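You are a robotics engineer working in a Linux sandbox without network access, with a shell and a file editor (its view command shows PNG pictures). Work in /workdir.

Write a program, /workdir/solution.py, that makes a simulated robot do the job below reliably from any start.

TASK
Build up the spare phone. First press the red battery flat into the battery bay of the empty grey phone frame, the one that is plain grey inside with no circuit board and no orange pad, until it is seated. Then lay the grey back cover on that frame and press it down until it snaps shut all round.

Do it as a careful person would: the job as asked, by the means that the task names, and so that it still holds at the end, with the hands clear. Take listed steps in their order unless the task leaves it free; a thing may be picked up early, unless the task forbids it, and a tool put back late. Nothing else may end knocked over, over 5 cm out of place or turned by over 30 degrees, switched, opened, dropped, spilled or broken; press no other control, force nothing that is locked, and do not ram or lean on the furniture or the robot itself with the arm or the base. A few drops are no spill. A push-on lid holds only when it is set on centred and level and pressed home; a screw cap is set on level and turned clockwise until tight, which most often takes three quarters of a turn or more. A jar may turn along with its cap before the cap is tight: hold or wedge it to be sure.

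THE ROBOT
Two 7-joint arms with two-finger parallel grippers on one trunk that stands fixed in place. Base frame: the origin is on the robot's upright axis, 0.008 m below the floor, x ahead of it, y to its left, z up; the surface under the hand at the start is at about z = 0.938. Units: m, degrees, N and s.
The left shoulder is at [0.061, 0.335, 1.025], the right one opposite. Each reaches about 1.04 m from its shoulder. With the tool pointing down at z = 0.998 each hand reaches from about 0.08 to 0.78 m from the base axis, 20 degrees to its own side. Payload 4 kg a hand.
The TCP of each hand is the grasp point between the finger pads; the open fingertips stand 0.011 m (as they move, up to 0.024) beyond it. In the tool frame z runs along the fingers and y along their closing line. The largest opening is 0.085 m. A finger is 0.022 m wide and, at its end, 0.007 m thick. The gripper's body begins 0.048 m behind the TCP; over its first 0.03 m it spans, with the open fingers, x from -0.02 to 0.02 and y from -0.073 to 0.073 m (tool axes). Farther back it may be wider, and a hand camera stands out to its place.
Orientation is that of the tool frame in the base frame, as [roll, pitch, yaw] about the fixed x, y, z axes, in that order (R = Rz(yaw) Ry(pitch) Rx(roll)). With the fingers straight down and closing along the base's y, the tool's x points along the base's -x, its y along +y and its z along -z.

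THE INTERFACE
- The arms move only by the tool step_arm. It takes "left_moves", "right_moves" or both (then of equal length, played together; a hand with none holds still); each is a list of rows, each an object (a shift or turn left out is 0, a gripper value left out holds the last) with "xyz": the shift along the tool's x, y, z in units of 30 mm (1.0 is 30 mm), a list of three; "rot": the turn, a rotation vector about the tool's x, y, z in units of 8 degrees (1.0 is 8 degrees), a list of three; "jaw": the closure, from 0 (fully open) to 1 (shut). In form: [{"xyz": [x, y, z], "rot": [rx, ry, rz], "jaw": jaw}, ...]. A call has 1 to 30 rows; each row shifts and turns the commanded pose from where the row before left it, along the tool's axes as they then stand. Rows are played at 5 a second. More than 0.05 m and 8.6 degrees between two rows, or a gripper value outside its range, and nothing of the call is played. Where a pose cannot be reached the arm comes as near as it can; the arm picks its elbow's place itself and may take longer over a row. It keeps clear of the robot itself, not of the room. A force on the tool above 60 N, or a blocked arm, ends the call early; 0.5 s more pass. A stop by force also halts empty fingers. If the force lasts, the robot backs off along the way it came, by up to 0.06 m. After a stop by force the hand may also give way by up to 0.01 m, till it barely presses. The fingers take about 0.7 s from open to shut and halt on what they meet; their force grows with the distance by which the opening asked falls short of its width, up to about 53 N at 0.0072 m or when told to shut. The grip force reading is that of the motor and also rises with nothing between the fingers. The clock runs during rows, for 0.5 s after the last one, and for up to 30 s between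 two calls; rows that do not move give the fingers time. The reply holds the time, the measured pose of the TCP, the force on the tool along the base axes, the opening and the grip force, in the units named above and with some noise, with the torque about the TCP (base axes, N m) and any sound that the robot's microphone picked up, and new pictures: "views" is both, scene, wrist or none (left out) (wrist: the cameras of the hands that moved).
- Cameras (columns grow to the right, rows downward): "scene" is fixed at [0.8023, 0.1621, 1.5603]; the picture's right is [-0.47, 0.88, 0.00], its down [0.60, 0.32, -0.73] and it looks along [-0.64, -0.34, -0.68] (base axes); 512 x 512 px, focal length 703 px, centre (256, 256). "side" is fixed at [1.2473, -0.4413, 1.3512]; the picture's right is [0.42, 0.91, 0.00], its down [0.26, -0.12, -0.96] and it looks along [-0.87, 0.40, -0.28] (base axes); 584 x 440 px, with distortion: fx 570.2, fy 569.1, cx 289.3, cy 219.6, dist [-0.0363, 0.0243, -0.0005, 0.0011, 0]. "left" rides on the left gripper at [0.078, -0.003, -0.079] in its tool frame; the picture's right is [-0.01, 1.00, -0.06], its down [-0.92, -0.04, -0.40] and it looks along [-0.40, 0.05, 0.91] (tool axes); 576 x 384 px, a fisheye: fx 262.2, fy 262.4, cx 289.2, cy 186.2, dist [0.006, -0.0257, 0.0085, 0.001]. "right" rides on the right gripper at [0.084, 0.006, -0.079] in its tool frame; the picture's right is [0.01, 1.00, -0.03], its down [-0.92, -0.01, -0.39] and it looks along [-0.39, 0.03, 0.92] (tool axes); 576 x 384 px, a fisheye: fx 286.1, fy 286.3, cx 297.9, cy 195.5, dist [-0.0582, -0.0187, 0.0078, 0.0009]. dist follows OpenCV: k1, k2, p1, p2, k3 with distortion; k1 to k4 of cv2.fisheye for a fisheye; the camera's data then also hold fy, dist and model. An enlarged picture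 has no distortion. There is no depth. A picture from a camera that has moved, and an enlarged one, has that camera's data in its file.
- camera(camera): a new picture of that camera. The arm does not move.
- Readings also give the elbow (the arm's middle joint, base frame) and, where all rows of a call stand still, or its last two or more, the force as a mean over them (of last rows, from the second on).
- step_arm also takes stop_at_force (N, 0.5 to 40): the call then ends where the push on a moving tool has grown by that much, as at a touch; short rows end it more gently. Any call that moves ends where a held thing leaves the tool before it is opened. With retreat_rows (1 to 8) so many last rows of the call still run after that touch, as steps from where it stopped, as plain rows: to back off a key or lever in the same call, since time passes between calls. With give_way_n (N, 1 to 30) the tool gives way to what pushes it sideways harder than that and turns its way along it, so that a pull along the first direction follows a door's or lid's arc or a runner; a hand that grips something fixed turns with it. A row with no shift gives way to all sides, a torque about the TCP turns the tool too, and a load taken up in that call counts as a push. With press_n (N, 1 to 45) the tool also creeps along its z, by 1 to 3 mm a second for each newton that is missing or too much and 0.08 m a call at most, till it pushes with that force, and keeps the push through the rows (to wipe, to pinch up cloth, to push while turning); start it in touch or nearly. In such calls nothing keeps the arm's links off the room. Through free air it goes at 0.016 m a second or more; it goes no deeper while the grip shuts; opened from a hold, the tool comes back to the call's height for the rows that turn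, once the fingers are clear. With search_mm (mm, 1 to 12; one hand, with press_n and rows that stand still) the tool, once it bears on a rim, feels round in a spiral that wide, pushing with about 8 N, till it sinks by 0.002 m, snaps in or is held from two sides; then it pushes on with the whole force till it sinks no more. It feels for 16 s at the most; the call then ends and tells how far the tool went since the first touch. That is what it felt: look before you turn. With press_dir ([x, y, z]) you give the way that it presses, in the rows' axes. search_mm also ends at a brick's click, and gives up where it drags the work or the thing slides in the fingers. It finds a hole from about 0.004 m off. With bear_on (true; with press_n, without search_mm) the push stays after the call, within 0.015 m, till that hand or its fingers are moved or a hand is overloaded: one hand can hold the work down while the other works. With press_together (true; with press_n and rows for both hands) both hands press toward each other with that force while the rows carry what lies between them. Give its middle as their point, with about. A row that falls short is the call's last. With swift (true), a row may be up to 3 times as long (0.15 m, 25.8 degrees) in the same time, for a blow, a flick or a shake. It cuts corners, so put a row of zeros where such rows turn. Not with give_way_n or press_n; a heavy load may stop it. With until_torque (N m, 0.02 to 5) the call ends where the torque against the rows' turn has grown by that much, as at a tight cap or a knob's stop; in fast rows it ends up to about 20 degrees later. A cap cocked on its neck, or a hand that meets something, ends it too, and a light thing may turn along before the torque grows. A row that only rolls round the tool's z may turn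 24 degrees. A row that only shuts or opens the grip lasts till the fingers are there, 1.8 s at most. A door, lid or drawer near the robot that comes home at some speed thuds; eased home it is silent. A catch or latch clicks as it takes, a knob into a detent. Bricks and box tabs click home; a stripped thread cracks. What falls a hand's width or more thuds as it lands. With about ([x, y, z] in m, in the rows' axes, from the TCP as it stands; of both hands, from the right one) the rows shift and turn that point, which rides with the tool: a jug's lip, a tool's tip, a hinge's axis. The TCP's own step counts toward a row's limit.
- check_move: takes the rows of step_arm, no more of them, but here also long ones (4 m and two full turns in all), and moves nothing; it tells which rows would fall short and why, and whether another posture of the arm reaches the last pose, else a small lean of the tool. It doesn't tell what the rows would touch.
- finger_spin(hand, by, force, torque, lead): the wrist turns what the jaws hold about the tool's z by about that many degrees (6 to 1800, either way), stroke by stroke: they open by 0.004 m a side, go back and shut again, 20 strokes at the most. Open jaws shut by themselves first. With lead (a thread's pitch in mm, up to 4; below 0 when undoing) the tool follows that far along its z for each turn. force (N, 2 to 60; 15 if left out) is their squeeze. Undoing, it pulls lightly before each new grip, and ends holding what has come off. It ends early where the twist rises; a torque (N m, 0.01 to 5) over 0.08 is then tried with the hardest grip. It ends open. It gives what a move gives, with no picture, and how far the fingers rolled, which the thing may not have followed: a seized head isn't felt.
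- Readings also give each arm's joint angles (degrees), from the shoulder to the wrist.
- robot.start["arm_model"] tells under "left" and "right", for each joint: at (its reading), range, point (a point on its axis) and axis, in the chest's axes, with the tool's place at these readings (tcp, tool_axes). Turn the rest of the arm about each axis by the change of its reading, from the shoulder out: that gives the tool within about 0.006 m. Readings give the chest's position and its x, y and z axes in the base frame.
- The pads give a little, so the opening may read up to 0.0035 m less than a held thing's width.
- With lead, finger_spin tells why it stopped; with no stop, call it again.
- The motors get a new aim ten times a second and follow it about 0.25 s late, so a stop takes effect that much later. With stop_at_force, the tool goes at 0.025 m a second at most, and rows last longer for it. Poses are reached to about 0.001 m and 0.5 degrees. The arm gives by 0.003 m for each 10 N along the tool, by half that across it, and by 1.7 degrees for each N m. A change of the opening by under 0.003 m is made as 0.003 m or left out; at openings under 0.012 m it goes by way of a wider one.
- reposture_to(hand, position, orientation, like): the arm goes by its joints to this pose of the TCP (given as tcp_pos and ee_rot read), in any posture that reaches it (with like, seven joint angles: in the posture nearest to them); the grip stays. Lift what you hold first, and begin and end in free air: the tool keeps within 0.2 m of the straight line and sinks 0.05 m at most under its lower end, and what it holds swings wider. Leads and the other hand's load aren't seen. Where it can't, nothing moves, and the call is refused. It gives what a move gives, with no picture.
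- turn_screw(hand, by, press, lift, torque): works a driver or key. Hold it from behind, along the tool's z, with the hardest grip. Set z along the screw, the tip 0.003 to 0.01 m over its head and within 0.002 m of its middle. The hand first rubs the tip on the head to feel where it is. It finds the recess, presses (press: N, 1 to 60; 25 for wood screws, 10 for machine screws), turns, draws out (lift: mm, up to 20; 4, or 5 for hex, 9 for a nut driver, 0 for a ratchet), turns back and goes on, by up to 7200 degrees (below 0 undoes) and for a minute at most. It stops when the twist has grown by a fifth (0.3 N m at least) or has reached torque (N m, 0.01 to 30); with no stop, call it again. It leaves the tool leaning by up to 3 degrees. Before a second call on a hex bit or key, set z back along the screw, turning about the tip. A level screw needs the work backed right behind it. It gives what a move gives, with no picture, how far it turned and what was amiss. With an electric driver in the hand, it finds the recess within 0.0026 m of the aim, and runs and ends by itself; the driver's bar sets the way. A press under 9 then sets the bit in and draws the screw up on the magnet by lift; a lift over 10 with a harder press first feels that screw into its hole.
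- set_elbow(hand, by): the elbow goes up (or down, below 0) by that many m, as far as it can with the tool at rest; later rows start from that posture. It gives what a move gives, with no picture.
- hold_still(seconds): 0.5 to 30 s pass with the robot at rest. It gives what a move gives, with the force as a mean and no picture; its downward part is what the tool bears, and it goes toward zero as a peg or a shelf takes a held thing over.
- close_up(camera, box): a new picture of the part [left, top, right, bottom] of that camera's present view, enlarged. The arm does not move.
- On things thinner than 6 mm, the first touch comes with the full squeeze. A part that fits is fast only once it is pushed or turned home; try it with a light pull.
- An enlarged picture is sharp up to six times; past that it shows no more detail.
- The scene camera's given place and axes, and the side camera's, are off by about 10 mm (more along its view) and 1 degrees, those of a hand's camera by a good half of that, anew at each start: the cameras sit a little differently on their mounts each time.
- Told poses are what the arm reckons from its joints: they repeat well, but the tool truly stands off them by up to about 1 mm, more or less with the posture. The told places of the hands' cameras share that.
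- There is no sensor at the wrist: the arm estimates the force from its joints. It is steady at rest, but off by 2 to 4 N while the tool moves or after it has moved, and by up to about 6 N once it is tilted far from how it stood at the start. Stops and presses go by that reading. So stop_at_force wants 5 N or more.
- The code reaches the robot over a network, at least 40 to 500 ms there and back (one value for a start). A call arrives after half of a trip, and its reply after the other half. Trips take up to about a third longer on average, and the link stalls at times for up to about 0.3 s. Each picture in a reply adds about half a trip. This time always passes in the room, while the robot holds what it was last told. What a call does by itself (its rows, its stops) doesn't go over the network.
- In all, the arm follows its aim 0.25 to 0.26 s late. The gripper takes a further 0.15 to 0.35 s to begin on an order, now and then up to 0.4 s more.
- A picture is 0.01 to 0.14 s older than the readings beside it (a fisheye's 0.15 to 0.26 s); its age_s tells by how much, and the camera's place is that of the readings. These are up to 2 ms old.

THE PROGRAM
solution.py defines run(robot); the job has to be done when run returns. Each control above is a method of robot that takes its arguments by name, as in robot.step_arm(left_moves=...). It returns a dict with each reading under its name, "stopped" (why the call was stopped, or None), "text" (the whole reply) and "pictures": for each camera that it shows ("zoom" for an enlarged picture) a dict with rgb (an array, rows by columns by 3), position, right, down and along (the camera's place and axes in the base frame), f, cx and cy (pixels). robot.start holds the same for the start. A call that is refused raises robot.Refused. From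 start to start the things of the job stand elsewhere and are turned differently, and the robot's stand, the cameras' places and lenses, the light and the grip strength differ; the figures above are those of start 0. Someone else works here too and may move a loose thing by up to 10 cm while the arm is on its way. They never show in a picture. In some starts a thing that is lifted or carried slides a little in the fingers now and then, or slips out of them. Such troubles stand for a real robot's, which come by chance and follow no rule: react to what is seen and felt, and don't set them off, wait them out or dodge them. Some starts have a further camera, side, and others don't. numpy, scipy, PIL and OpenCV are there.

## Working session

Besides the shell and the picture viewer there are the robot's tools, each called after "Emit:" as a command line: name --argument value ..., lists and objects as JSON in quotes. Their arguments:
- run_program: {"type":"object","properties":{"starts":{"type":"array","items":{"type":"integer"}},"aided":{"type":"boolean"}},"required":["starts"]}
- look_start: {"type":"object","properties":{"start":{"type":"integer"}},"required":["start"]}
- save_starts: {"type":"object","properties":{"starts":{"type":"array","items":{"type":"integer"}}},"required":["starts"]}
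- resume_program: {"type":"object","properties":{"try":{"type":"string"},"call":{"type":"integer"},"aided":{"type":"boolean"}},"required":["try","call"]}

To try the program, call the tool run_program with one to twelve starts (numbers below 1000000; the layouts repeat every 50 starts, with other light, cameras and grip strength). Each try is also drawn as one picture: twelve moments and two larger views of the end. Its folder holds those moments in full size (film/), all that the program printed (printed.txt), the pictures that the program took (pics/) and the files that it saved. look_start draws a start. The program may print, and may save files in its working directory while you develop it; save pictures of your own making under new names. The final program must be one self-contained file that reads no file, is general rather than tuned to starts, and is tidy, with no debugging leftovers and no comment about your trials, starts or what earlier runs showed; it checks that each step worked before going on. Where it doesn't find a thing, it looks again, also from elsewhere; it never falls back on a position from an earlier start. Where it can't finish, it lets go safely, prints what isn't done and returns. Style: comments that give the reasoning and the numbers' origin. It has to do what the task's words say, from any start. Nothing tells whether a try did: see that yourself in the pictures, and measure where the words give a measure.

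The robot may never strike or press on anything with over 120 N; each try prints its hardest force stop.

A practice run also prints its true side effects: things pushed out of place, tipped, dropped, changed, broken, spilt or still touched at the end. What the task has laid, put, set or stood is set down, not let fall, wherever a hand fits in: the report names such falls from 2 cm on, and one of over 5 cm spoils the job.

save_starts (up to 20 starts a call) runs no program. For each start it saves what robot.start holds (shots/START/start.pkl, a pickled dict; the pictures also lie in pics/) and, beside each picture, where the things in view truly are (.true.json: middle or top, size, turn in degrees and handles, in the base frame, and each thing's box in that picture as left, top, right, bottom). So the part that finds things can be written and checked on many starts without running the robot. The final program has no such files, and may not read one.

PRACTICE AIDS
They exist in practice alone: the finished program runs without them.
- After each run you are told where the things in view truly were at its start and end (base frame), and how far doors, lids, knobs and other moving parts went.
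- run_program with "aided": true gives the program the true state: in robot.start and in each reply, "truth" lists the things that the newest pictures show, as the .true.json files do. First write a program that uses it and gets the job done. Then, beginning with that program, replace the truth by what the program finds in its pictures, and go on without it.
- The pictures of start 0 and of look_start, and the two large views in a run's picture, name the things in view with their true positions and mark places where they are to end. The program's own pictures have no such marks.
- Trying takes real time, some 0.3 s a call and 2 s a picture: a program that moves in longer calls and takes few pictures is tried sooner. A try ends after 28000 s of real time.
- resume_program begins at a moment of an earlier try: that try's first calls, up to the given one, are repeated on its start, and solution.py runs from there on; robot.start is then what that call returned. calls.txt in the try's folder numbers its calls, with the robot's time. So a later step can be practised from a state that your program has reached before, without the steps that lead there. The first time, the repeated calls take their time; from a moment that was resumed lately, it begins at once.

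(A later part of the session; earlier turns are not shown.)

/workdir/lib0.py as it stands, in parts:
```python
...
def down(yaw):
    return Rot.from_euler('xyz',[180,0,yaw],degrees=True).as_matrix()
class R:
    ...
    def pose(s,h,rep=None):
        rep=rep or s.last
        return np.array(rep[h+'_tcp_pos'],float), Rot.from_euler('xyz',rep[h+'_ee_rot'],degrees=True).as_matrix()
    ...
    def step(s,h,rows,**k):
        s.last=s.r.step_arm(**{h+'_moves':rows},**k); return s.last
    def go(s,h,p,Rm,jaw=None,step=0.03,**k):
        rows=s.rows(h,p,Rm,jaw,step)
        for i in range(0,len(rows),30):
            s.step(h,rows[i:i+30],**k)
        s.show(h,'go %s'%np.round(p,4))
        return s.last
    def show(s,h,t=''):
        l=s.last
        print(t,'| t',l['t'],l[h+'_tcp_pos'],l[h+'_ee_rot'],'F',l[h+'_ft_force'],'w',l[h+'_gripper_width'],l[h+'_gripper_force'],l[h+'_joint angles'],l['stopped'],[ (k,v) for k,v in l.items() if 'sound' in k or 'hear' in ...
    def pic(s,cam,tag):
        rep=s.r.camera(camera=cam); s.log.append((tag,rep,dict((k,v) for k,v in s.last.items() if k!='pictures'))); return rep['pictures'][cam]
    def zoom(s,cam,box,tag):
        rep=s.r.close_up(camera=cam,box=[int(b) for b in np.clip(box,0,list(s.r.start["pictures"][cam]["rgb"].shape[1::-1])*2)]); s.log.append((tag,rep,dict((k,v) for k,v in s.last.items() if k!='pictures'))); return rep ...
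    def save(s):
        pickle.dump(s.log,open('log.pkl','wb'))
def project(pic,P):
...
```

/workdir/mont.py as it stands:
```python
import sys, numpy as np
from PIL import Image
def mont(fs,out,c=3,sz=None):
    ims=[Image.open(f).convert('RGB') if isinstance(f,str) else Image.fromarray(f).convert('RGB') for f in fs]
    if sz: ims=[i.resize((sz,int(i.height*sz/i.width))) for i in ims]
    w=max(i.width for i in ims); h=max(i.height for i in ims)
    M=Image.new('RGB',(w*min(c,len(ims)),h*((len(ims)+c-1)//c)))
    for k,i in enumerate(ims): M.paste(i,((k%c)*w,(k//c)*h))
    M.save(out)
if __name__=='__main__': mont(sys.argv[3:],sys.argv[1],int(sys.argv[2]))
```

View /workdir/pics/a.png

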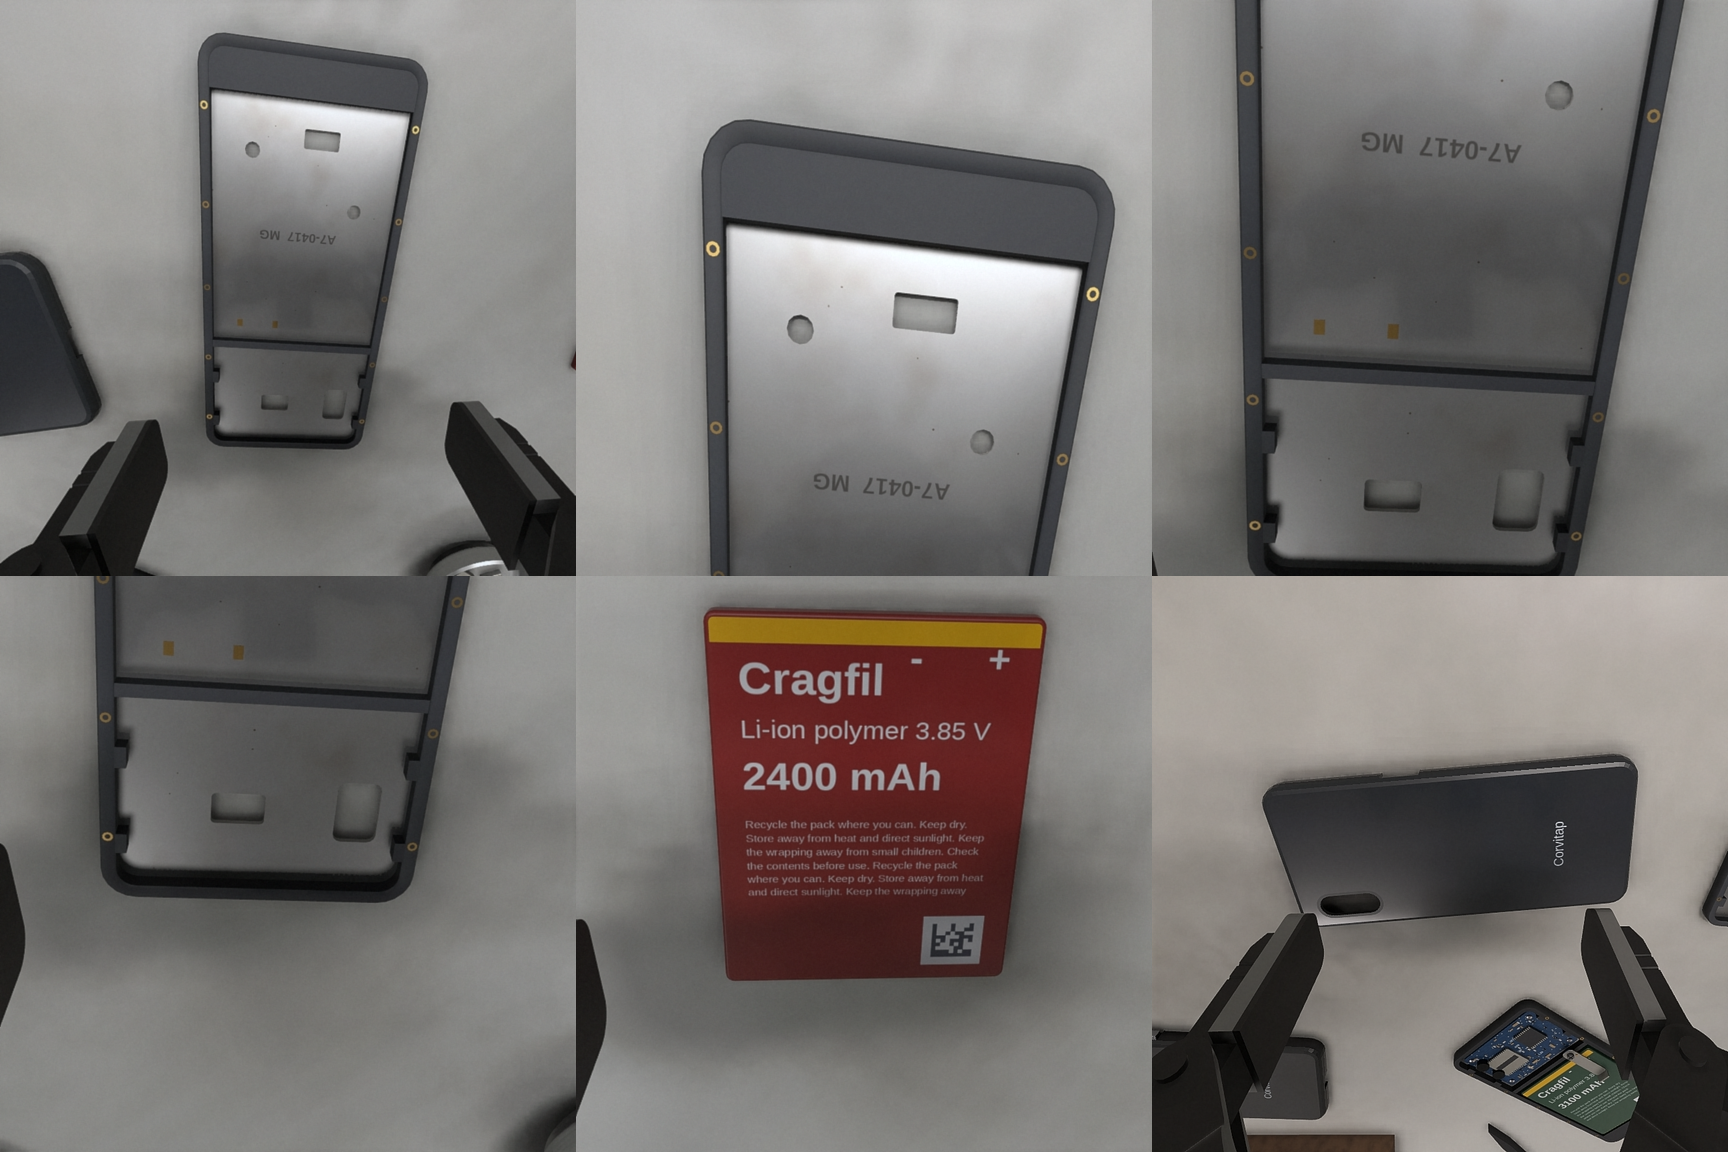

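View /workdir/pics/b.png

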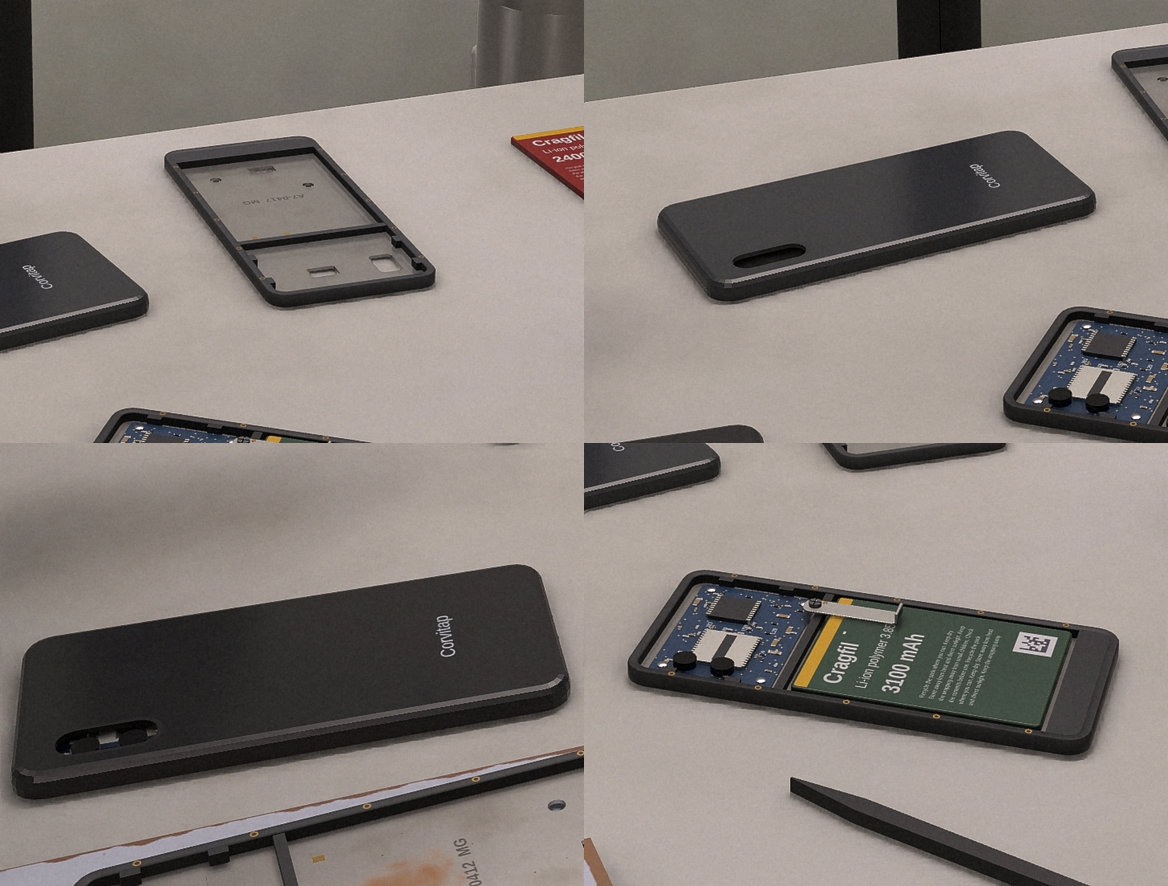

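```bash
cd /workdir; cat lib0.py > solution.py; cat >> solution.py <<'E'
def run(robot):
    r=R(robot)
    T={t['name']:t for t in robot.start['truth']}
    cam={}
    for h in ('left','right'):
        p,Rm=r.pose(h); pic=robot.start['pictures'][h]
        cam[h]=(Rm.T@(pic['position']-p),Rm.T@np.stack([pic['right'],pic['down'],pic['along']],1),pic)
    def cur(h):
        p,Rm=r.pose(h); t,Q,pic=cam[h]; Q=Rm@Q
        return dict(pic,position=p+Rm@t,right=Q[:,0],down=Q[:,1],along=Q[:,2])
    def look(h,t,tag,parts=((-1,1),)):
        a=np.radians(t['yaw']); ex=np.array([np.cos(a),np.sin(a),0]); ey=np.array([-np.sin(a),np.cos(a),0])
        for lo,hi in parts:
            P=[np.array(t['centre'])+ex*i*(t['size'][0]/2+0.01)+ey*j*(t['size'][1]/2+0.01) for i in(-1,0,1) for j in (lo,(lo+hi)/2,hi)]
            uv=project(cur(h),np.array(P))
            r.zoom(h,[*uv.min(0),*uv.max(0)],tag)
    def settle(h):
        r.last=robot.hold_still(seconds=1.0); r.show(h,'  settled')
    fr=T['spare phone frame']; c=np.array(fr['centre'])
    r.go('right',[0.40,-0.33,1.12],down(180))
    for yaw,dx,dy,dz,tilt in [(180,0.02,0,0.06,(0,0)),(180,0.08,0,0.04,(0,0)),(180,0.04,0.04,0.08,(20,0)),(180,0.04,-0.04,0.08,(-20,0)),(180,0.02,0,0.06,(0,-22)),(180,0.02,0,0.08,(0,15)),(270,0.04,0,0.06,(0,0)),(270,0.0,0,0.04,(0,0)),(350,0.04,0,0.06,(0,0)),(350,0.04,0,0.14,(0,0)),(430,0.03,0,0.05,(0,0))]:
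        Rm=down(yaw)
        r.go('left',c+Rm@[-dx,dy,-dz],Rm@Rot.from_rotvec(np.radians([*tilt,0])).as_matrix()); settle('left')
        look('left',fr,'frame',((-1,0.1),(-0.1,1)))
    b=T['red phone battery']; c=np.array(b['centre'])
    for yaw,dx,dy,dz in [(430,0.02,0,0.04),(350,0.02,0,0.04),(270,0.02,0,0.04),(180,0.02,0,0.04),(180,0.08,0,0.04),(180,-0.02,0,0.04),(180,0.0,0,0.12)]:
        Rm=down(yaw)
        r.go('left',c+Rm@[-dx,dy,-dz],Rm); settle('left')
        look('left',b,'bat')
    b=T['grey back cover']; c=np.array(b['centre'])
    r.go('right',[0.35,-0.48,1.14],down(180))
    for yaw,dx,dy,dz in [(180,0.02,0,0.05),(180,-0.03,0,0.04),(270,0.02,0,0.05),(270,0.08,0,0.05),(350,0.02,0,0.05),(350,0.08,0,0.05)]:
        Rm=down(yaw)
        r.go('left',c+Rm@[-dx,dy,-dz],Rm); settle('left')
        look('left',b,'cov',((-1,0.1),(-0.1,1)))
    r.go('left',[0.42,0.0,1.0],down(270)); settle('left')
    for d in [0.2,0.2,0.2,0.2,-0.2,-0.2,-0.2,-0.2,1,-1,0,0]:
        r.step('left',[{'xyz':[d/30,d/30,0],'rot':[0,0,d/8]}]); r.show('left','small %s'%d)
    settle('left');settle('left')
    r.save()
E
```

```text
(no output)
```

Emit:
run_program --starts '[0]' --aided true

```text
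start 0: the program ran to its end; ended at 124 s after 107 calls; force stops 0; side effects: none; picture: runs/004_start0/film.png
truly, at the start (base frame, m): spare phone frame middle [0.42, -0.027, 0.941], turned -96.0 degrees; grey back cover middle [0.446, -0.195, 0.941], turned -175.0 degrees; red phone battery middle [0.425, 0.13, 0.94], turned 87.0 degrees; scrap shield can middle [0.603, 0.082, 0.946], turned 106.0 degrees; scrap shield can middle [0.598, 0.063, 0.946], turned -134.0 degrees; steel scrap dish middle [0.606, 0.071, 0.947], turned 106.0 degrees; battery bracket middle [0.603, -0.119, 0.945], turned to 0.0 degrees (shut 0.0, open 95.0); scrap shield can middle [0.617, 0.069, 0.946], turned -14.0 degrees; black phone under repair middle [0.625, -0.123, 0.941], turned 139.0 degrees; corroded green board middle [0.62, 0.233, 0.939], turned -174.0 degrees; green phone battery middle [0.638, -0.108, 0.942], turned 139.0 degrees; cleaner start button middle [0.705, 0.197, 1.011], slid to -0.0 (shut 0.0, open 0.003); phone power key middle [0.57, -0.377, 0.941], slid to -0.0 (shut 0.0, open 0.001); black back cover middle [0.609, -0.361, 0.942], turned 173.0 degrees; hot plate dial middle [0.706, 0.025, 0.996], turned to 0.0 degrees (shut 0.0, open 90.0); customer phone middle [0.609, -0.361, 0.941], turned 173.0 degrees
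truly, at the end (base frame, m): spare phone frame middle [0.42, -0.027, 0.941], turned -96.0 degrees; red phone battery middle [0.425, 0.13, 0.94], turned 87.0 degrees; scrap shield can middle [0.598, 0.063, 0.946], turned -134.0 degrees; grey back cover middle [0.446, -0.195, 0.941], turned -175.0 degrees; steel scrap dish middle [0.606, 0.071, 0.947], turned 106.0 degrees; scrap shield can middle [0.603, 0.082, 0.946], turned 106.0 degrees; scrap shield can middle [0.617, 0.069, 0.946], turned -14.0 degrees; battery bracket middle [0.603, -0.119, 0.945], turned to 0.0 degrees (shut 0.0, open 95.0); black phone under repair middle [0.625, -0.123, 0.941], turned 139.0 degrees; green phone battery middle [0.638, -0.108, 0.942], turned 139.0 degrees; alcohol dispenser dish middle [0.61, -0.499, 1.023], slid to -0.0 (shut 0.0, open 0.005); hot plate dial middle [0.706, 0.025, 0.996], turned to 0.0 degrees (shut 0.0, open 90.0); alcohol dispenser middle [0.61, -0.499, 0.977], turned 94.0 degrees; corroded green board middle [0.62, 0.233, 0.939], turned -174.0 degrees; phone power key middle [0.57, -0.377, 0.941], slid to -0.0 (shut 0.0, open 0.001); black back cover middle [0.609, -0.361, 0.942], turned 173.0 degrees
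truly, parts that move: battery bracket turns from 0 (shut) to 95 (open) degrees: 0 at the start, 0 to 0 on the way, 0 at the end; cleaner start button slides from 0 (shut) to 3 (open) mm: -0 at the start, -0 to -0 on the way, -0 at the end; phone power key slides from 0 (shut) to 1 (open) mm: -0 at the start, -0 to -0 on the way, -0 at the end; hot plate dial turns from 0 (shut) to 90 (open) degrees: 0 at the start, 0 to 0 on the way, 0 at the end; alcohol dispenser dish slides from 0 (shut) to 5 (open) mm: -0 at the start, -0 to -0 on the way, -0 at the end
[-179.8, -0.1, -10.0] F [-0.6, -0.6, -0.2] w 0.0852 0.1 [60.7, 42.4, 4.0, 54.0, -2.5, 83.7, -47.5] None []
go [0.42 0.   1.  ] | t 108.4 [0.4192, 0.0006, 0.9994] [179.9, -0.2, -89.9] F [1.7, -0.5, 0.5] w 0.0852 0.0 [34.2, 27.1, -12.9, 80.5, 5.9, 73.0, 42.5] None []
  settled | t 110.1 [0.4192, 0.0001, 0.9991] [179.9, -0.1, -89.7] F [2.0, -0.8, 0.5] w 0.0852 0.1 [34.3, 27.2, -12.8, 80.3, 6.0, 73.1, 42.3] None []
small 0.2 | t 111.0 [0.4192, 0.0001, 0.9991] [179.9, -0.1, -89.7] F [2.0, -0.8, 0.5] w 0.0852 0.0 [34.3, 27.2, -12.8, 80.3, 6.0, 73.1, 42.3] None []
small 0.2 | t 111.8 [0.4193, 0.0002, 0.9991] [179.9, -0.1, -90.2] F [1.6, -0.6, 0.6] w 0.0852 0.0 [34.2, 27.3, -12.9, 80.3, 6.0, 73.1, 42.7] None []
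small 0.2 | t 112.8 [0.4181, -0.0005, 0.9992] [179.9, -0.1, -90.2] F [0.3, -0.4, -0.4] w 0.0852 0.0 [34.3, 27.2, -12.9, 80.4, 6.0, 73.1, 42.6] None []
small 0.2 | t 113.6 [0.4183, -0.0004, 0.9994] [179.9, -0.1, -90.7] F [0.7, -0.9, -0.6] w 0.0852 0.0 [34.2, 27.2, -13.1, 80.4, 6.1, 73.1, 43.1] None []
small -0.2 | t 114.5 [0.4182, -0.0004, 0.9993] [179.9, -0.1, -90.7] F [0.7, -0.9, -0.6] w 0.0852 0.0 [34.2, 27.2, -13.0, 80.4, 6.1, 73.1, 43.1] None []
small -0.2 | t 115.4 [0.4185, -0.0003, 0.9994] [179.9, -0.1, -90.2] F [0.8, -0.6, -0.4] w 0.0852 0.0 [34.3, 27.2, -12.9, 80.4, 6.0, 73.1, 42.7] None []
small -0.2 | t 116.3 [0.4191, 0.0001, 0.999] [179.9, -0.1, -90.2] F [1.1, -0.7, -0.9] w 0.0852 0.0 [34.2, 27.3, -12.9, 80.3, 6.0, 73.1, 42.7] None []
small -0.2 | t 117.2 [0.4191, 0.0001, 0.999] [179.9, -0.1, -89.7] F [1.3, -0.6, -0.7] w 0.0852 0.1 [34.3, 27.2, -12.8, 80.3, 6.0, 73.1, 42.3] None []
small 1 | t 118.0 [0.4182, -0.0005, 0.999] [179.9, -0.1, -90.7] F [1.5, 0.4, 0.7] w 0.0852 0.0 [34.2, 27.2, -13.1, 80.4, 6.1, 73.1, 43.0] None []
small -1 | t 119.0 [0.4194, 0.0003, 0.9995] [179.9, -0.1, -89.8] F [1.1, 0.2, 1.8] w 0.0852 0.1 [34.2, 27.2, -12.9, 80.3, 6.0, 73.1, 42.4] None []
small 0 | t 119.9 [0.4193, 0.0002, 0.9993] [179.9, -0.1, -89.8] F [1.1, 0.1, 1.7] w 0.0852 0.0 [34.2, 27.3, -12.9, 80.3, 6.0, 73.1, 42.4] None []
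small 0 | t 120.8 [0.4193, 0.0002, 0.9993] [179.9, -0.1, -89.8] F [1.1, 0.1, 1.7] w 0.0852 0.1 [34.2, 27.2, -12.9, 80.3, 6.0, 73.1, 42.4] None []
  settled | t 122.4 [0.4193, 0.0002, 0.9993] [179.9, -0.1, -89.8] F [1.1, 0.2, 1.8] w 0.0852 0.1 [34.2, 27.2, -12.9, 80.3, 6.0, 73.1, 42.4] None []
  settled | t 124.1 [0.4193, 0.0002, 0.9993] [179.9, -0.1, -89.8] F [1.1, 0.1, 1.7] w 0.0852 0.0 [34.2, 27.2, -12.9, 80.3, 6.0, 73.1, 42.4] None []
```

```bash
cd /workdir/runs/004_start0; cut -c1-170 printed.txt
```

```text
go [ 0.4  -0.33  1.12] | t 1.9 [0.3996, -0.3303, 1.1201] [179.8, 0.0, 179.9] F [1.3, 2.0, -0.4] w 0.0852 0.0 [-49.5, 8.1, -56.4, 87.9, 6.5, 87.6, 173.0] None []
go [ 0.44  -0.027  1.001] | t 3.9 [0.4408, -0.0272, 0.9999] [179.9, -0.1, 180.0] F [0.9, -0.4, 0.7] w 0.0852 0.1 [28.3, 33.9, -26.8, 72.0, 14.9, 77.7, 125.7] None []
  settled | t 5.6 [0.4404, -0.0269, 1.0006] [180.0, 0.0, 179.9] F [0.3, -0.3, 0.7] w 0.0852 0.0 [28.1, 33.7, -26.9, 72.2, 14.8, 77.5, 125.8] None []
go [ 0.5   -0.027  0.981] | t 7.4 [0.5004, -0.027, 0.9815] [-180.0, -0.2, 179.9] F [0.8, 0.1, -0.9] w 0.0852 0.0 [26.6, 40.7, -25.8, 63.0, 16.6, 79.8, 130.3] None []
  settled | t 9.1 [0.5, -0.0272, 0.9818] [-180.0, 0.0, 179.9] F [1.0, -0.1, -0.6] w 0.0852 0.1 [26.6, 40.6, -25.8, 63.2, 16.7, 79.6, 130.2] None []
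go [0.46  0.013 1.021] | t 11.0 [0.4602, 0.0134, 1.0211] [-160.0, 0.3, -179.6] F [1.7, 0.4, 0.8] w 0.0852 0.0 [3.2, 26.0, -37.2, 87.0, -0.6, 59.5, 144.2] None []
  settled | t 12.7 [0.4601, 0.0133, 1.0203] [-159.9, 0.1, -179.7] F [0.6, 0.4, 0.0] w 0.0852 0.0 [3.1, 26.1, -37.2, 87.0, -0.7, 59.5, 144.3] None []
go [ 0.46  -0.067  1.021] | t 15.2 [0.4594, -0.0672, 1.0219] [159.8, 0.0, 179.8] F [0.6, -0.8, -0.6] w 0.0852 0.0 [46.2, 52.9, -20.5, 33.1, 28.0, 112.3, 125.7] None []
  settled | t 16.9 [0.4596, -0.0669, 1.021] [159.9, -0.1, -180.0] F [0.7, -1.0, 0.0] w 0.0852 0.0 [46.1, 52.9, -20.6, 33.3, 27.8, 112.1, 125.6] None []
go [ 0.44  -0.027  1.001] | t 19.2 [0.4395, -0.0274, 1.0014] [-179.8, 22.3, -179.9] F [1.2, -0.7, 0.3] w 0.0852 0.1 [29.8, 25.8, -35.0, 91.4, 39.3, 61.1, 101.5] None []
  settled | t 20.9 [0.44, -0.0273, 1.0011] [-179.9, 22.2, -179.8] F [1.6, 0.0, 0.2] w 0.0852 0.1 [29.8, 25.9, -34.9, 91.3, 39.2, 61.2, 101.6] None []
go [ 0.44  -0.027  1.021] | t 23.1 [0.4396, -0.0269, 1.0213] [-179.8, -14.9, 179.8] F [-0.9, -0.1, 0.5] w 0.0852 0.1 [21.0, 45.1, -41.6, 54.6, 15.9, 97.3, 125.8] None []
  settled | t 24.8 [0.4398, -0.0266, 1.0208] [-179.9, -14.9, 179.9] F [0.0, 0.5, 0.1] w 0.0852 0.1 [21.0, 45.2, -41.5, 54.6, 16.0, 97.4, 125.8] None []
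go [0.42  0.013 1.001] | t 28.5 [0.4205, 0.013, 1.0016] [179.7, 0.4, -89.9] F [0.2, -1.4, 1.6] w 0.0852 0.1 [28.8, 27.2, -19.7, 81.0, 9.3, 73.8, 40.8] None []
  settled | t 30.2 [0.4206, 0.0128, 1.0018] [179.8, 0.4, -90.1] F [0.1, -1.5, 1.7] w 0.0852 0.0 [28.8, 27.2, -19.8, 81.0, 9.4, 73.9, 40.9] None []
go [ 0.42  -0.027  0.981] | t 31.9 [0.4196, -0.028, 0.9808] [180.0, 0.0, -90.1] F [1.0, -0.3, 0.7] w 0.0852 0.0 [33.1, 31.4, -19.5, 78.1, 10.6, 72.3, 36.9] None []
  settled | t 33.6 [0.4193, -0.0275, 0.9807] [180.0, 0.0, -90.1] F [1.2, -0.1, 0.7] w 0.0852 0.1 [33.0, 31.3, -19.6, 78.3, 10.5, 72.1, 37.0] None []
go [ 0.3806 -0.0201  1.001 ] | t 37.0 [0.3812, -0.0196, 1.0011] [179.7, -0.3, -10.1] F [-0.5, 0.3, 1.1] w 0.0852 0.0 [45.7, 24.5, -2.3, 83.6, 0.9, 71.6, -38.0] None []
  settled | t 38.7 [0.3813, -0.0197, 1.0007] [179.7, -0.2, -10.3] F [-0.5, 0.2, 1.0] w 0.0852 0.1 [45.6, 24.6, -2.4, 83.5, 0.9, 71.6, -37.9] None []
go [ 0.3806 -0.0201  1.081 ] | t 40.7 [0.3802, -0.0197, 1.081] [-180.0, 0.0, -9.9] F [0.7, -0.8, 0.6] w 0.0852 0.0 [45.9, 22.5, -2.4, 71.7, 0.9, 85.8, -38.3] None []
  settled | t 42.4 [0.3801, -0.0199, 1.0803] [-179.9, 0.1, -9.9] F [0.5, -0.8, 0.8] w 0.0852 0.1 [45.9, 22.6, -2.4, 71.7, 0.9, 85.8, -38.3] None []
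go [ 0.4097 -0.0552  0.991 ] | t 45.8 [0.4107, -0.0558, 0.9914] [-179.7, 0.2, 70.2] F [0.5, -0.4, -1.6] w 0.0852 0.1 [55.6, 31.5, 14.1, 74.4, -7.8, 75.2, -111.7] None []
  settled | t 47.4 [0.4105, -0.0551, 0.9916] [-179.7, 0.2, 70.0] F [0.9, -1.1, -1.4] w 0.0852 0.1 [55.5, 31.4, 14.0, 74.5, -7.8, 75.2, -111.4] None []
go [0.4182 0.1112 0.98  ] | t 49.9 [0.4175, 0.1115, 0.9804] [179.8, 0.0, 70.0] F [0.3, 0.4, 1.3] w 0.0852 0.0 [43.6, 18.6, 16.5, 97.2, -5.8, 64.8, -95.5] None []
  settled | t 51.6 [0.4174, 0.1111, 0.9802] [179.9, -0.1, 70.0] F [0.1, -0.5, 1.4] w 0.0852 0.0 [43.7, 18.7, 16.5, 97.1, -5.6, 64.9, -95.7] None []
go [0.4053 0.1335 0.98  ] | t 54.8 [0.4049, 0.134, 0.9805] [-179.9, -0.2, -9.9] F [1.2, 1.0, 2.8] w 0.0852 0.0 [30.6, 15.7, 1.4, 100.7, -0.3, 63.5, -19.3] None []
  settled | t 56.4 [0.4053, 0.1335, 0.9803] [-179.9, -0.2, -9.7] F [0.7, 0.6, 2.5] w 0.0852 0.2 [30.7, 15.8, 1.4, 100.6, -0.3, 63.5, -19.5] None []
go [0.425 0.15  0.98 ] | t 59.6 [0.4246, 0.1503, 0.98] [180.0, -0.2, -90.3] F [1.3, 1.5, 2.3] w 0.0852 0.1 [17.8, 17.6, -10.7, 98.6, 3.4, 64.0, 60.8] None []
  settled | t 61.3 [0.4245, 0.1501, 0.9802] [180.0, -0.2, -90.2] F [1.3, 1.6, 2.3] w 0.0852 0.0 [17.8, 17.6, -10.7, 98.6, 3.4, 64.0, 60.6] None []
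go [0.445 0.13  0.98 ] | t 64.7 [0.4452, 0.1293, 0.9802] [-179.9, 0.0, -179.8] F [1.2, 0.7, -0.2] w 0.0852 0.0 [6.0, 23.6, -30.4, 93.0, 12.6, 66.8, 140.5] None []
  settled | t 66.3 [0.4451, 0.1294, 0.9802] [-179.9, 0.0, -179.8] F [1.1, 0.6, -0.2] w 0.0852 0.0 [6.0, 23.6, -30.4, 93.0, 12.6, 66.8, 140.6] None []
go [0.505 0.13  0.98 ] | t 67.7 [0.5059, 0.1304, 0.9795] [179.8, -0.3, -179.9] F [-0.1, -0.4, 1.3] w 0.0852 0.1 [6.4, 30.8, -28.9, 81.7, 15.1, 71.7, 143.2] None []
  settled | t 69.4 [0.5052, 0.1302, 0.9798] [179.7, -0.1, -179.9] F [-0.3, 0.1, 1.5] w 0.0852 0.1 [6.4, 30.6, -28.9, 82.0, 15.2, 71.5, 143.1] None []
go [0.405 0.13  0.98 ] | t 71.2 [0.4049, 0.1307, 0.9795] [-179.8, 0.3, 179.7] F [0.7, 0.1, 0.5] w 0.0852 0.1 [6.8, 18.7, -30.5, 99.9, 10.5, 63.9, 139.7] None []
  settled | t 72.9 [0.4054, 0.1307, 0.9795] [-179.8, 0.0, 179.7] F [1.2, 0.1, 0.5] w 0.0852 0.0 [6.6, 18.9, -30.5, 99.6, 10.3, 64.2, 140.0] None []
go [0.425 0.13  1.06 ] | t 74.5 [0.4245, 0.1293, 1.0609] [-180.0, -0.1, -179.9] F [1.4, -0.4, -0.1] w 0.0852 0.0 [6.1, 17.6, -31.1, 85.5, 9.1, 79.5, 142.3] None []
  settled | t 76.2 [0.4244, 0.1294, 1.0604] [179.9, -0.1, -179.9] F [1.2, -0.2, 0.8] w 0.0852 0.1 [6.1, 17.6, -31.0, 85.5, 9.2, 79.5, 142.2] None []
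go [ 0.35 -0.48  1.14] | t 78.7 [0.3502, -0.4803, 1.1401] [180.0, 0.2, -180.0] F [0.9, 0.5, -0.2] w 0.0852 0.0 [-89.8, 31.2, -104.4, 86.1, 30.7, 100.6, 169.4] None []
go [ 0.466 -0.195  0.991] | t 82.2 [0.466, -0.1947, 0.991] [-179.9, 0.1, -179.8] F [0.6, -1.0, -0.2] w 0.0852 0.0 [47.3, 58.3, -26.0, 24.6, 22.2, 99.0, 121.8] None []
  settled | t 83.8 [0.4661, -0.1944, 0.991] [-179.9, 0.1, -179.8] F [-0.2, -1.4, -0.1] w 0.0852 0.0 [47.2, 58.3, -26.0, 24.7, 22.2, 98.9, 121.9] None []
go [ 0.416 -0.195  0.981] | t 85.5 [0.4163, -0.1944, 0.9817] [-179.9, 0.2, 179.8] F [-0.1, 1.6, -0.5] w 0.0852 0.1 [47.2, 51.6, -27.2, 41.5, 21.1, 90.0, 115.4] None []
  settled | t 87.1 [0.4163, -0.1945, 0.9814] [-179.9, 0.0, 179.7] F [0.9, 1.5, 0.3] w 0.0852 0.2 [47.2, 51.8, -27.2, 41.2, 21.0, 90.2, 115.5] None []
go [ 0.446 -0.175  0.991] | t 90.7 [0.4461, -0.176, 0.9912] [179.9, 0.3, -89.6] F [0.3, -0.2, 0.8] w 0.0852 0.0 [49.2, 50.9, -11.1, 38.2, 8.6, 91.8, 33.6] None []
  settled | t 92.4 [0.4462, -0.1758, 0.9908] [179.8, 0.3, -89.8] F [0.2, -0.3, 0.9] w 0.0852 0.0 [49.2, 50.9, -11.1, 38.2, 8.7, 91.8, 33.7] None []
go [ 0.446 -0.115  0.991] | t 94.3 [0.4448, -0.1147, 0.9906] [-179.9, -0.2, -90.2] F [-0.5, 0.1, -0.6] w 0.0852 0.0 [43.5, 41.7, -12.3, 56.5, 8.2, 82.4, 36.4] None []
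  settled | t 96.0 [0.4456, -0.1144, 0.9911] [-179.9, -0.2, -90.3] F [0.8, 0.9, 0.7] w 0.0852 0.0 [43.5, 41.7, -12.3, 56.4, 8.2, 82.5, 36.5] None []
go [ 0.4263 -0.1915  0.991 ] | t 99.7 [0.4268, -0.1919, 0.9911] [-179.9, -0.2, -10.0] F [1.9, -0.3, 0.9] w 0.0852 0.1 [56.2, 50.2, 4.3, 38.6, -3.1, 91.2, -43.6] None []
  settled | t 101.4 [0.4269, -0.1917, 0.9907] [-179.8, -0.1, -10.0] F [1.5, -0.1, 1.1] w 0.0852 0.1 [56.2, 50.2, 4.3, 38.7, -3.1, 91.2, -43.5] None []
go [ 0.3672 -0.1811  0.991 ] | t 103.2 [0.3669, -0.1809, 0.9914] [-179.8, -0.3, -10.0] F [-0.3, -0.4, -0.3] w 0.0852 0.0 [60.7, 42.2, 4.0, 54.2, -2.4, 83.5, -47.5] None [
  settled | t 105.0 [0.367, -0.1812, 0.991] [-179.8, -0.1, -10.0] F [-0.6, -0.6, -0.2] w 0.0852 0.1 [60.7, 42.4, 4.0, 54.0, -2.5, 83.7, -47.5] None []
go [0.42 0.   1.  ] | t 108.4 [0.4192, 0.0006, 0.9994] [179.9, -0.2, -89.9] F [1.7, -0.5, 0.5] w 0.0852 0.0 [34.2, 27.1, -12.9, 80.5, 5.9, 73.0, 42.5] None []
  settled | t 110.1 [0.4192, 0.0001, 0.9991] [179.9, -0.1, -89.7] F [2.0, -0.8, 0.5] w 0.0852 0.1 [34.3, 27.2, -12.8, 80.3, 6.0, 73.1, 42.3] None []
small 0.2 | t 111.0 [0.4192, 0.0001, 0.9991] [179.9, -0.1, -89.7] F [2.0, -0.8, 0.5] w 0.0852 0.0 [34.3, 27.2, -12.8, 80.3, 6.0, 73.1, 42.3] None []
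small 0.2 | t 111.8 [0.4193, 0.0002, 0.9991] [179.9, -0.1, -90.2] F [1.6, -0.6, 0.6] w 0.0852 0.0 [34.2, 27.3, -12.9, 80.3, 6.0, 73.1, 42.7] None []
small 0.2 | t 112.8 [0.4181, -0.0005, 0.9992] [179.9, -0.1, -90.2] F [0.3, -0.4, -0.4] w 0.0852 0.0 [34.3, 27.2, -12.9, 80.4, 6.0, 73.1, 42.6] None []
small 0.2 | t 113.6 [0.4183, -0.0004, 0.9994] [179.9, -0.1, -90.7] F [0.7, -0.9, -0.6] w 0.0852 0.0 [34.2, 27.2, -13.1, 80.4, 6.1, 73.1, 43.1] None []
small -0.2 | t 114.5 [0.4182, -0.0004, 0.9993] [179.9, -0.1, -90.7] F [0.7, -0.9, -0.6] w 0.0852 0.0 [34.2, 27.2, -13.0, 80.4, 6.1, 73.1, 43.1] None []
small -0.2 | t 115.4 [0.4185, -0.0003, 0.9994] [179.9, -0.1, -90.2] F [0.8, -0.6, -0.4] w 0.0852 0.0 [34.3, 27.2, -12.9, 80.4, 6.0, 73.1, 42.7] None []
small -0.2 | t 116.3 [0.4191, 0.0001, 0.999] [179.9, -0.1, -90.2] F [1.1, -0.7, -0.9] w 0.0852 0.0 [34.2, 27.3, -12.9, 80.3, 6.0, 73.1, 42.7] None []
small -0.2 | t 117.2 [0.4191, 0.0001, 0.999] [179.9, -0.1, -89.7] F [1.3, -0.6, -0.7] w 0.0852 0.1 [34.3, 27.2, -12.8, 80.3, 6.0, 73.1, 42.3] None []
small 1 | t 118.0 [0.4182, -0.0005, 0.999] [179.9, -0.1, -90.7] F [1.5, 0.4, 0.7] w 0.0852 0.0 [34.2, 27.2, -13.1, 80.4, 6.1, 73.1, 43.0] None []
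small -1 | t 119.0 [0.4194, 0.0003, 0.9995] [179.9, -0.1, -89.8] F [1.1, 0.2, 1.8] w 0.0852 0.1 [34.2, 27.2, -12.9, 80.3, 6.0, 73.1, 42.4] None []
small 0 | t 119.9 [0.4193, 0.0002, 0.9993] [179.9, -0.1, -89.8] F [1.1, 0.1, 1.7] w 0.0852 0.0 [34.2, 27.3, -12.9, 80.3, 6.0, 73.1, 42.4] None []
small 0 | t 120.8 [0.4193, 0.0002, 0.9993] [179.9, -0.1, -89.8] F [1.1, 0.1, 1.7] w 0.0852 0.1 [34.2, 27.2, -12.9, 80.3, 6.0, 73.1, 42.4] None []
  settled | t 122.4 [0.4193, 0.0002, 0.9993] [179.9, -0.1, -89.8] F [1.1, 0.2, 1.8] w 0.0852 0.1 [34.2, 27.2, -12.9, 80.3, 6.0, 73.1, 42.4] None []
  settled | t 124.1 [0.4193, 0.0002, 0.9993] [179.9, -0.1, -89.8] F [1.1, 0.1, 1.7] w 0.0852 0.0 [34.2, 27.2, -12.9, 80.3, 6.0, 73.1, 42.4] None []
```

```bash
cd /workdir; cat > ba0.py <<'E'
import pickle, numpy as np, cv2
from lib0 import *
from mont import mont
L=pickle.load(open('runs/004_start0/log.pkl','rb'))
V=[(t,r['pictures']['zoom'],s) for t,r,s in L]
def ortho(pic,c,yaw,w=0.1,l=0.18,res=0.0002):
    a=np.radians(yaw); ex=np.array([np.cos(a),np.sin(a),0]); ey=np.array([-np.sin(a),np.cos(a),0])
    xs=np.arange(-w/2,w/2+1e-9,res); ys=-np.arange(-l/2,l/2+1e-9,res)
    X,Y=np.meshgrid(xs,ys); P=np.array(c)+X[...,None]*ex+Y[...,None]*ey
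    uv=project(pic,P.reshape(-1,3)).reshape(*X.shape,2).astype(np.float32)
    return cv2.remap(pic['rgb'],uv[...,0],uv[...,1],cv2.INTER_CUBIC)
if __name__=='__main__':
    mont([ortho(p,[0.42,-0.027,0.943],-96,res=0.0004) for t,p,s in V if t=='frame'],'pics/a.png',8)
    for t,p,s in V[:22:2]:
        Rm=Rot.from_euler('xyz',s['left_ee_rot'],degrees=True).as_matrix()
        print(np.round(Rm.T@(p['position']-s['left_tcp_pos']),4), np.round(Rm.T@p['along'],4), p['f'])
E
python3 ba0.py
```

```text
[ 0.0797 -0.0028 -0.0778] [-0.4022  0.0521  0.914 ] 690.6
[ 0.0801 -0.0027 -0.0777] [-0.4028  0.0522  0.9138] 547.8
[ 0.0798 -0.0026 -0.0772] [-0.4033  0.0523  0.9135] 722.8
[ 0.0796 -0.0025 -0.078 ] [-0.4036  0.0514  0.9135] 744.4
[ 0.08   -0.0025 -0.0778] [-0.4033  0.0515  0.9136] 461.9
[ 0.0798 -0.0027 -0.0776] [-0.4029  0.0523  0.9137] 949.5
[ 0.0799 -0.0026 -0.0775] [-0.4029  0.0536  0.9136] 728.0
[ 0.08   -0.0027 -0.0775] [-0.4019  0.0532  0.9141] 698.6
[ 0.0797 -0.0026 -0.0775] [-0.404   0.054   0.9131] 845.2
[ 0.0797 -0.0027 -0.0777] [-0.403   0.0549  0.9136] 1287.8
[ 0.0801 -0.0027 -0.0776] [-0.4046  0.0536  0.9129] 594.2
```

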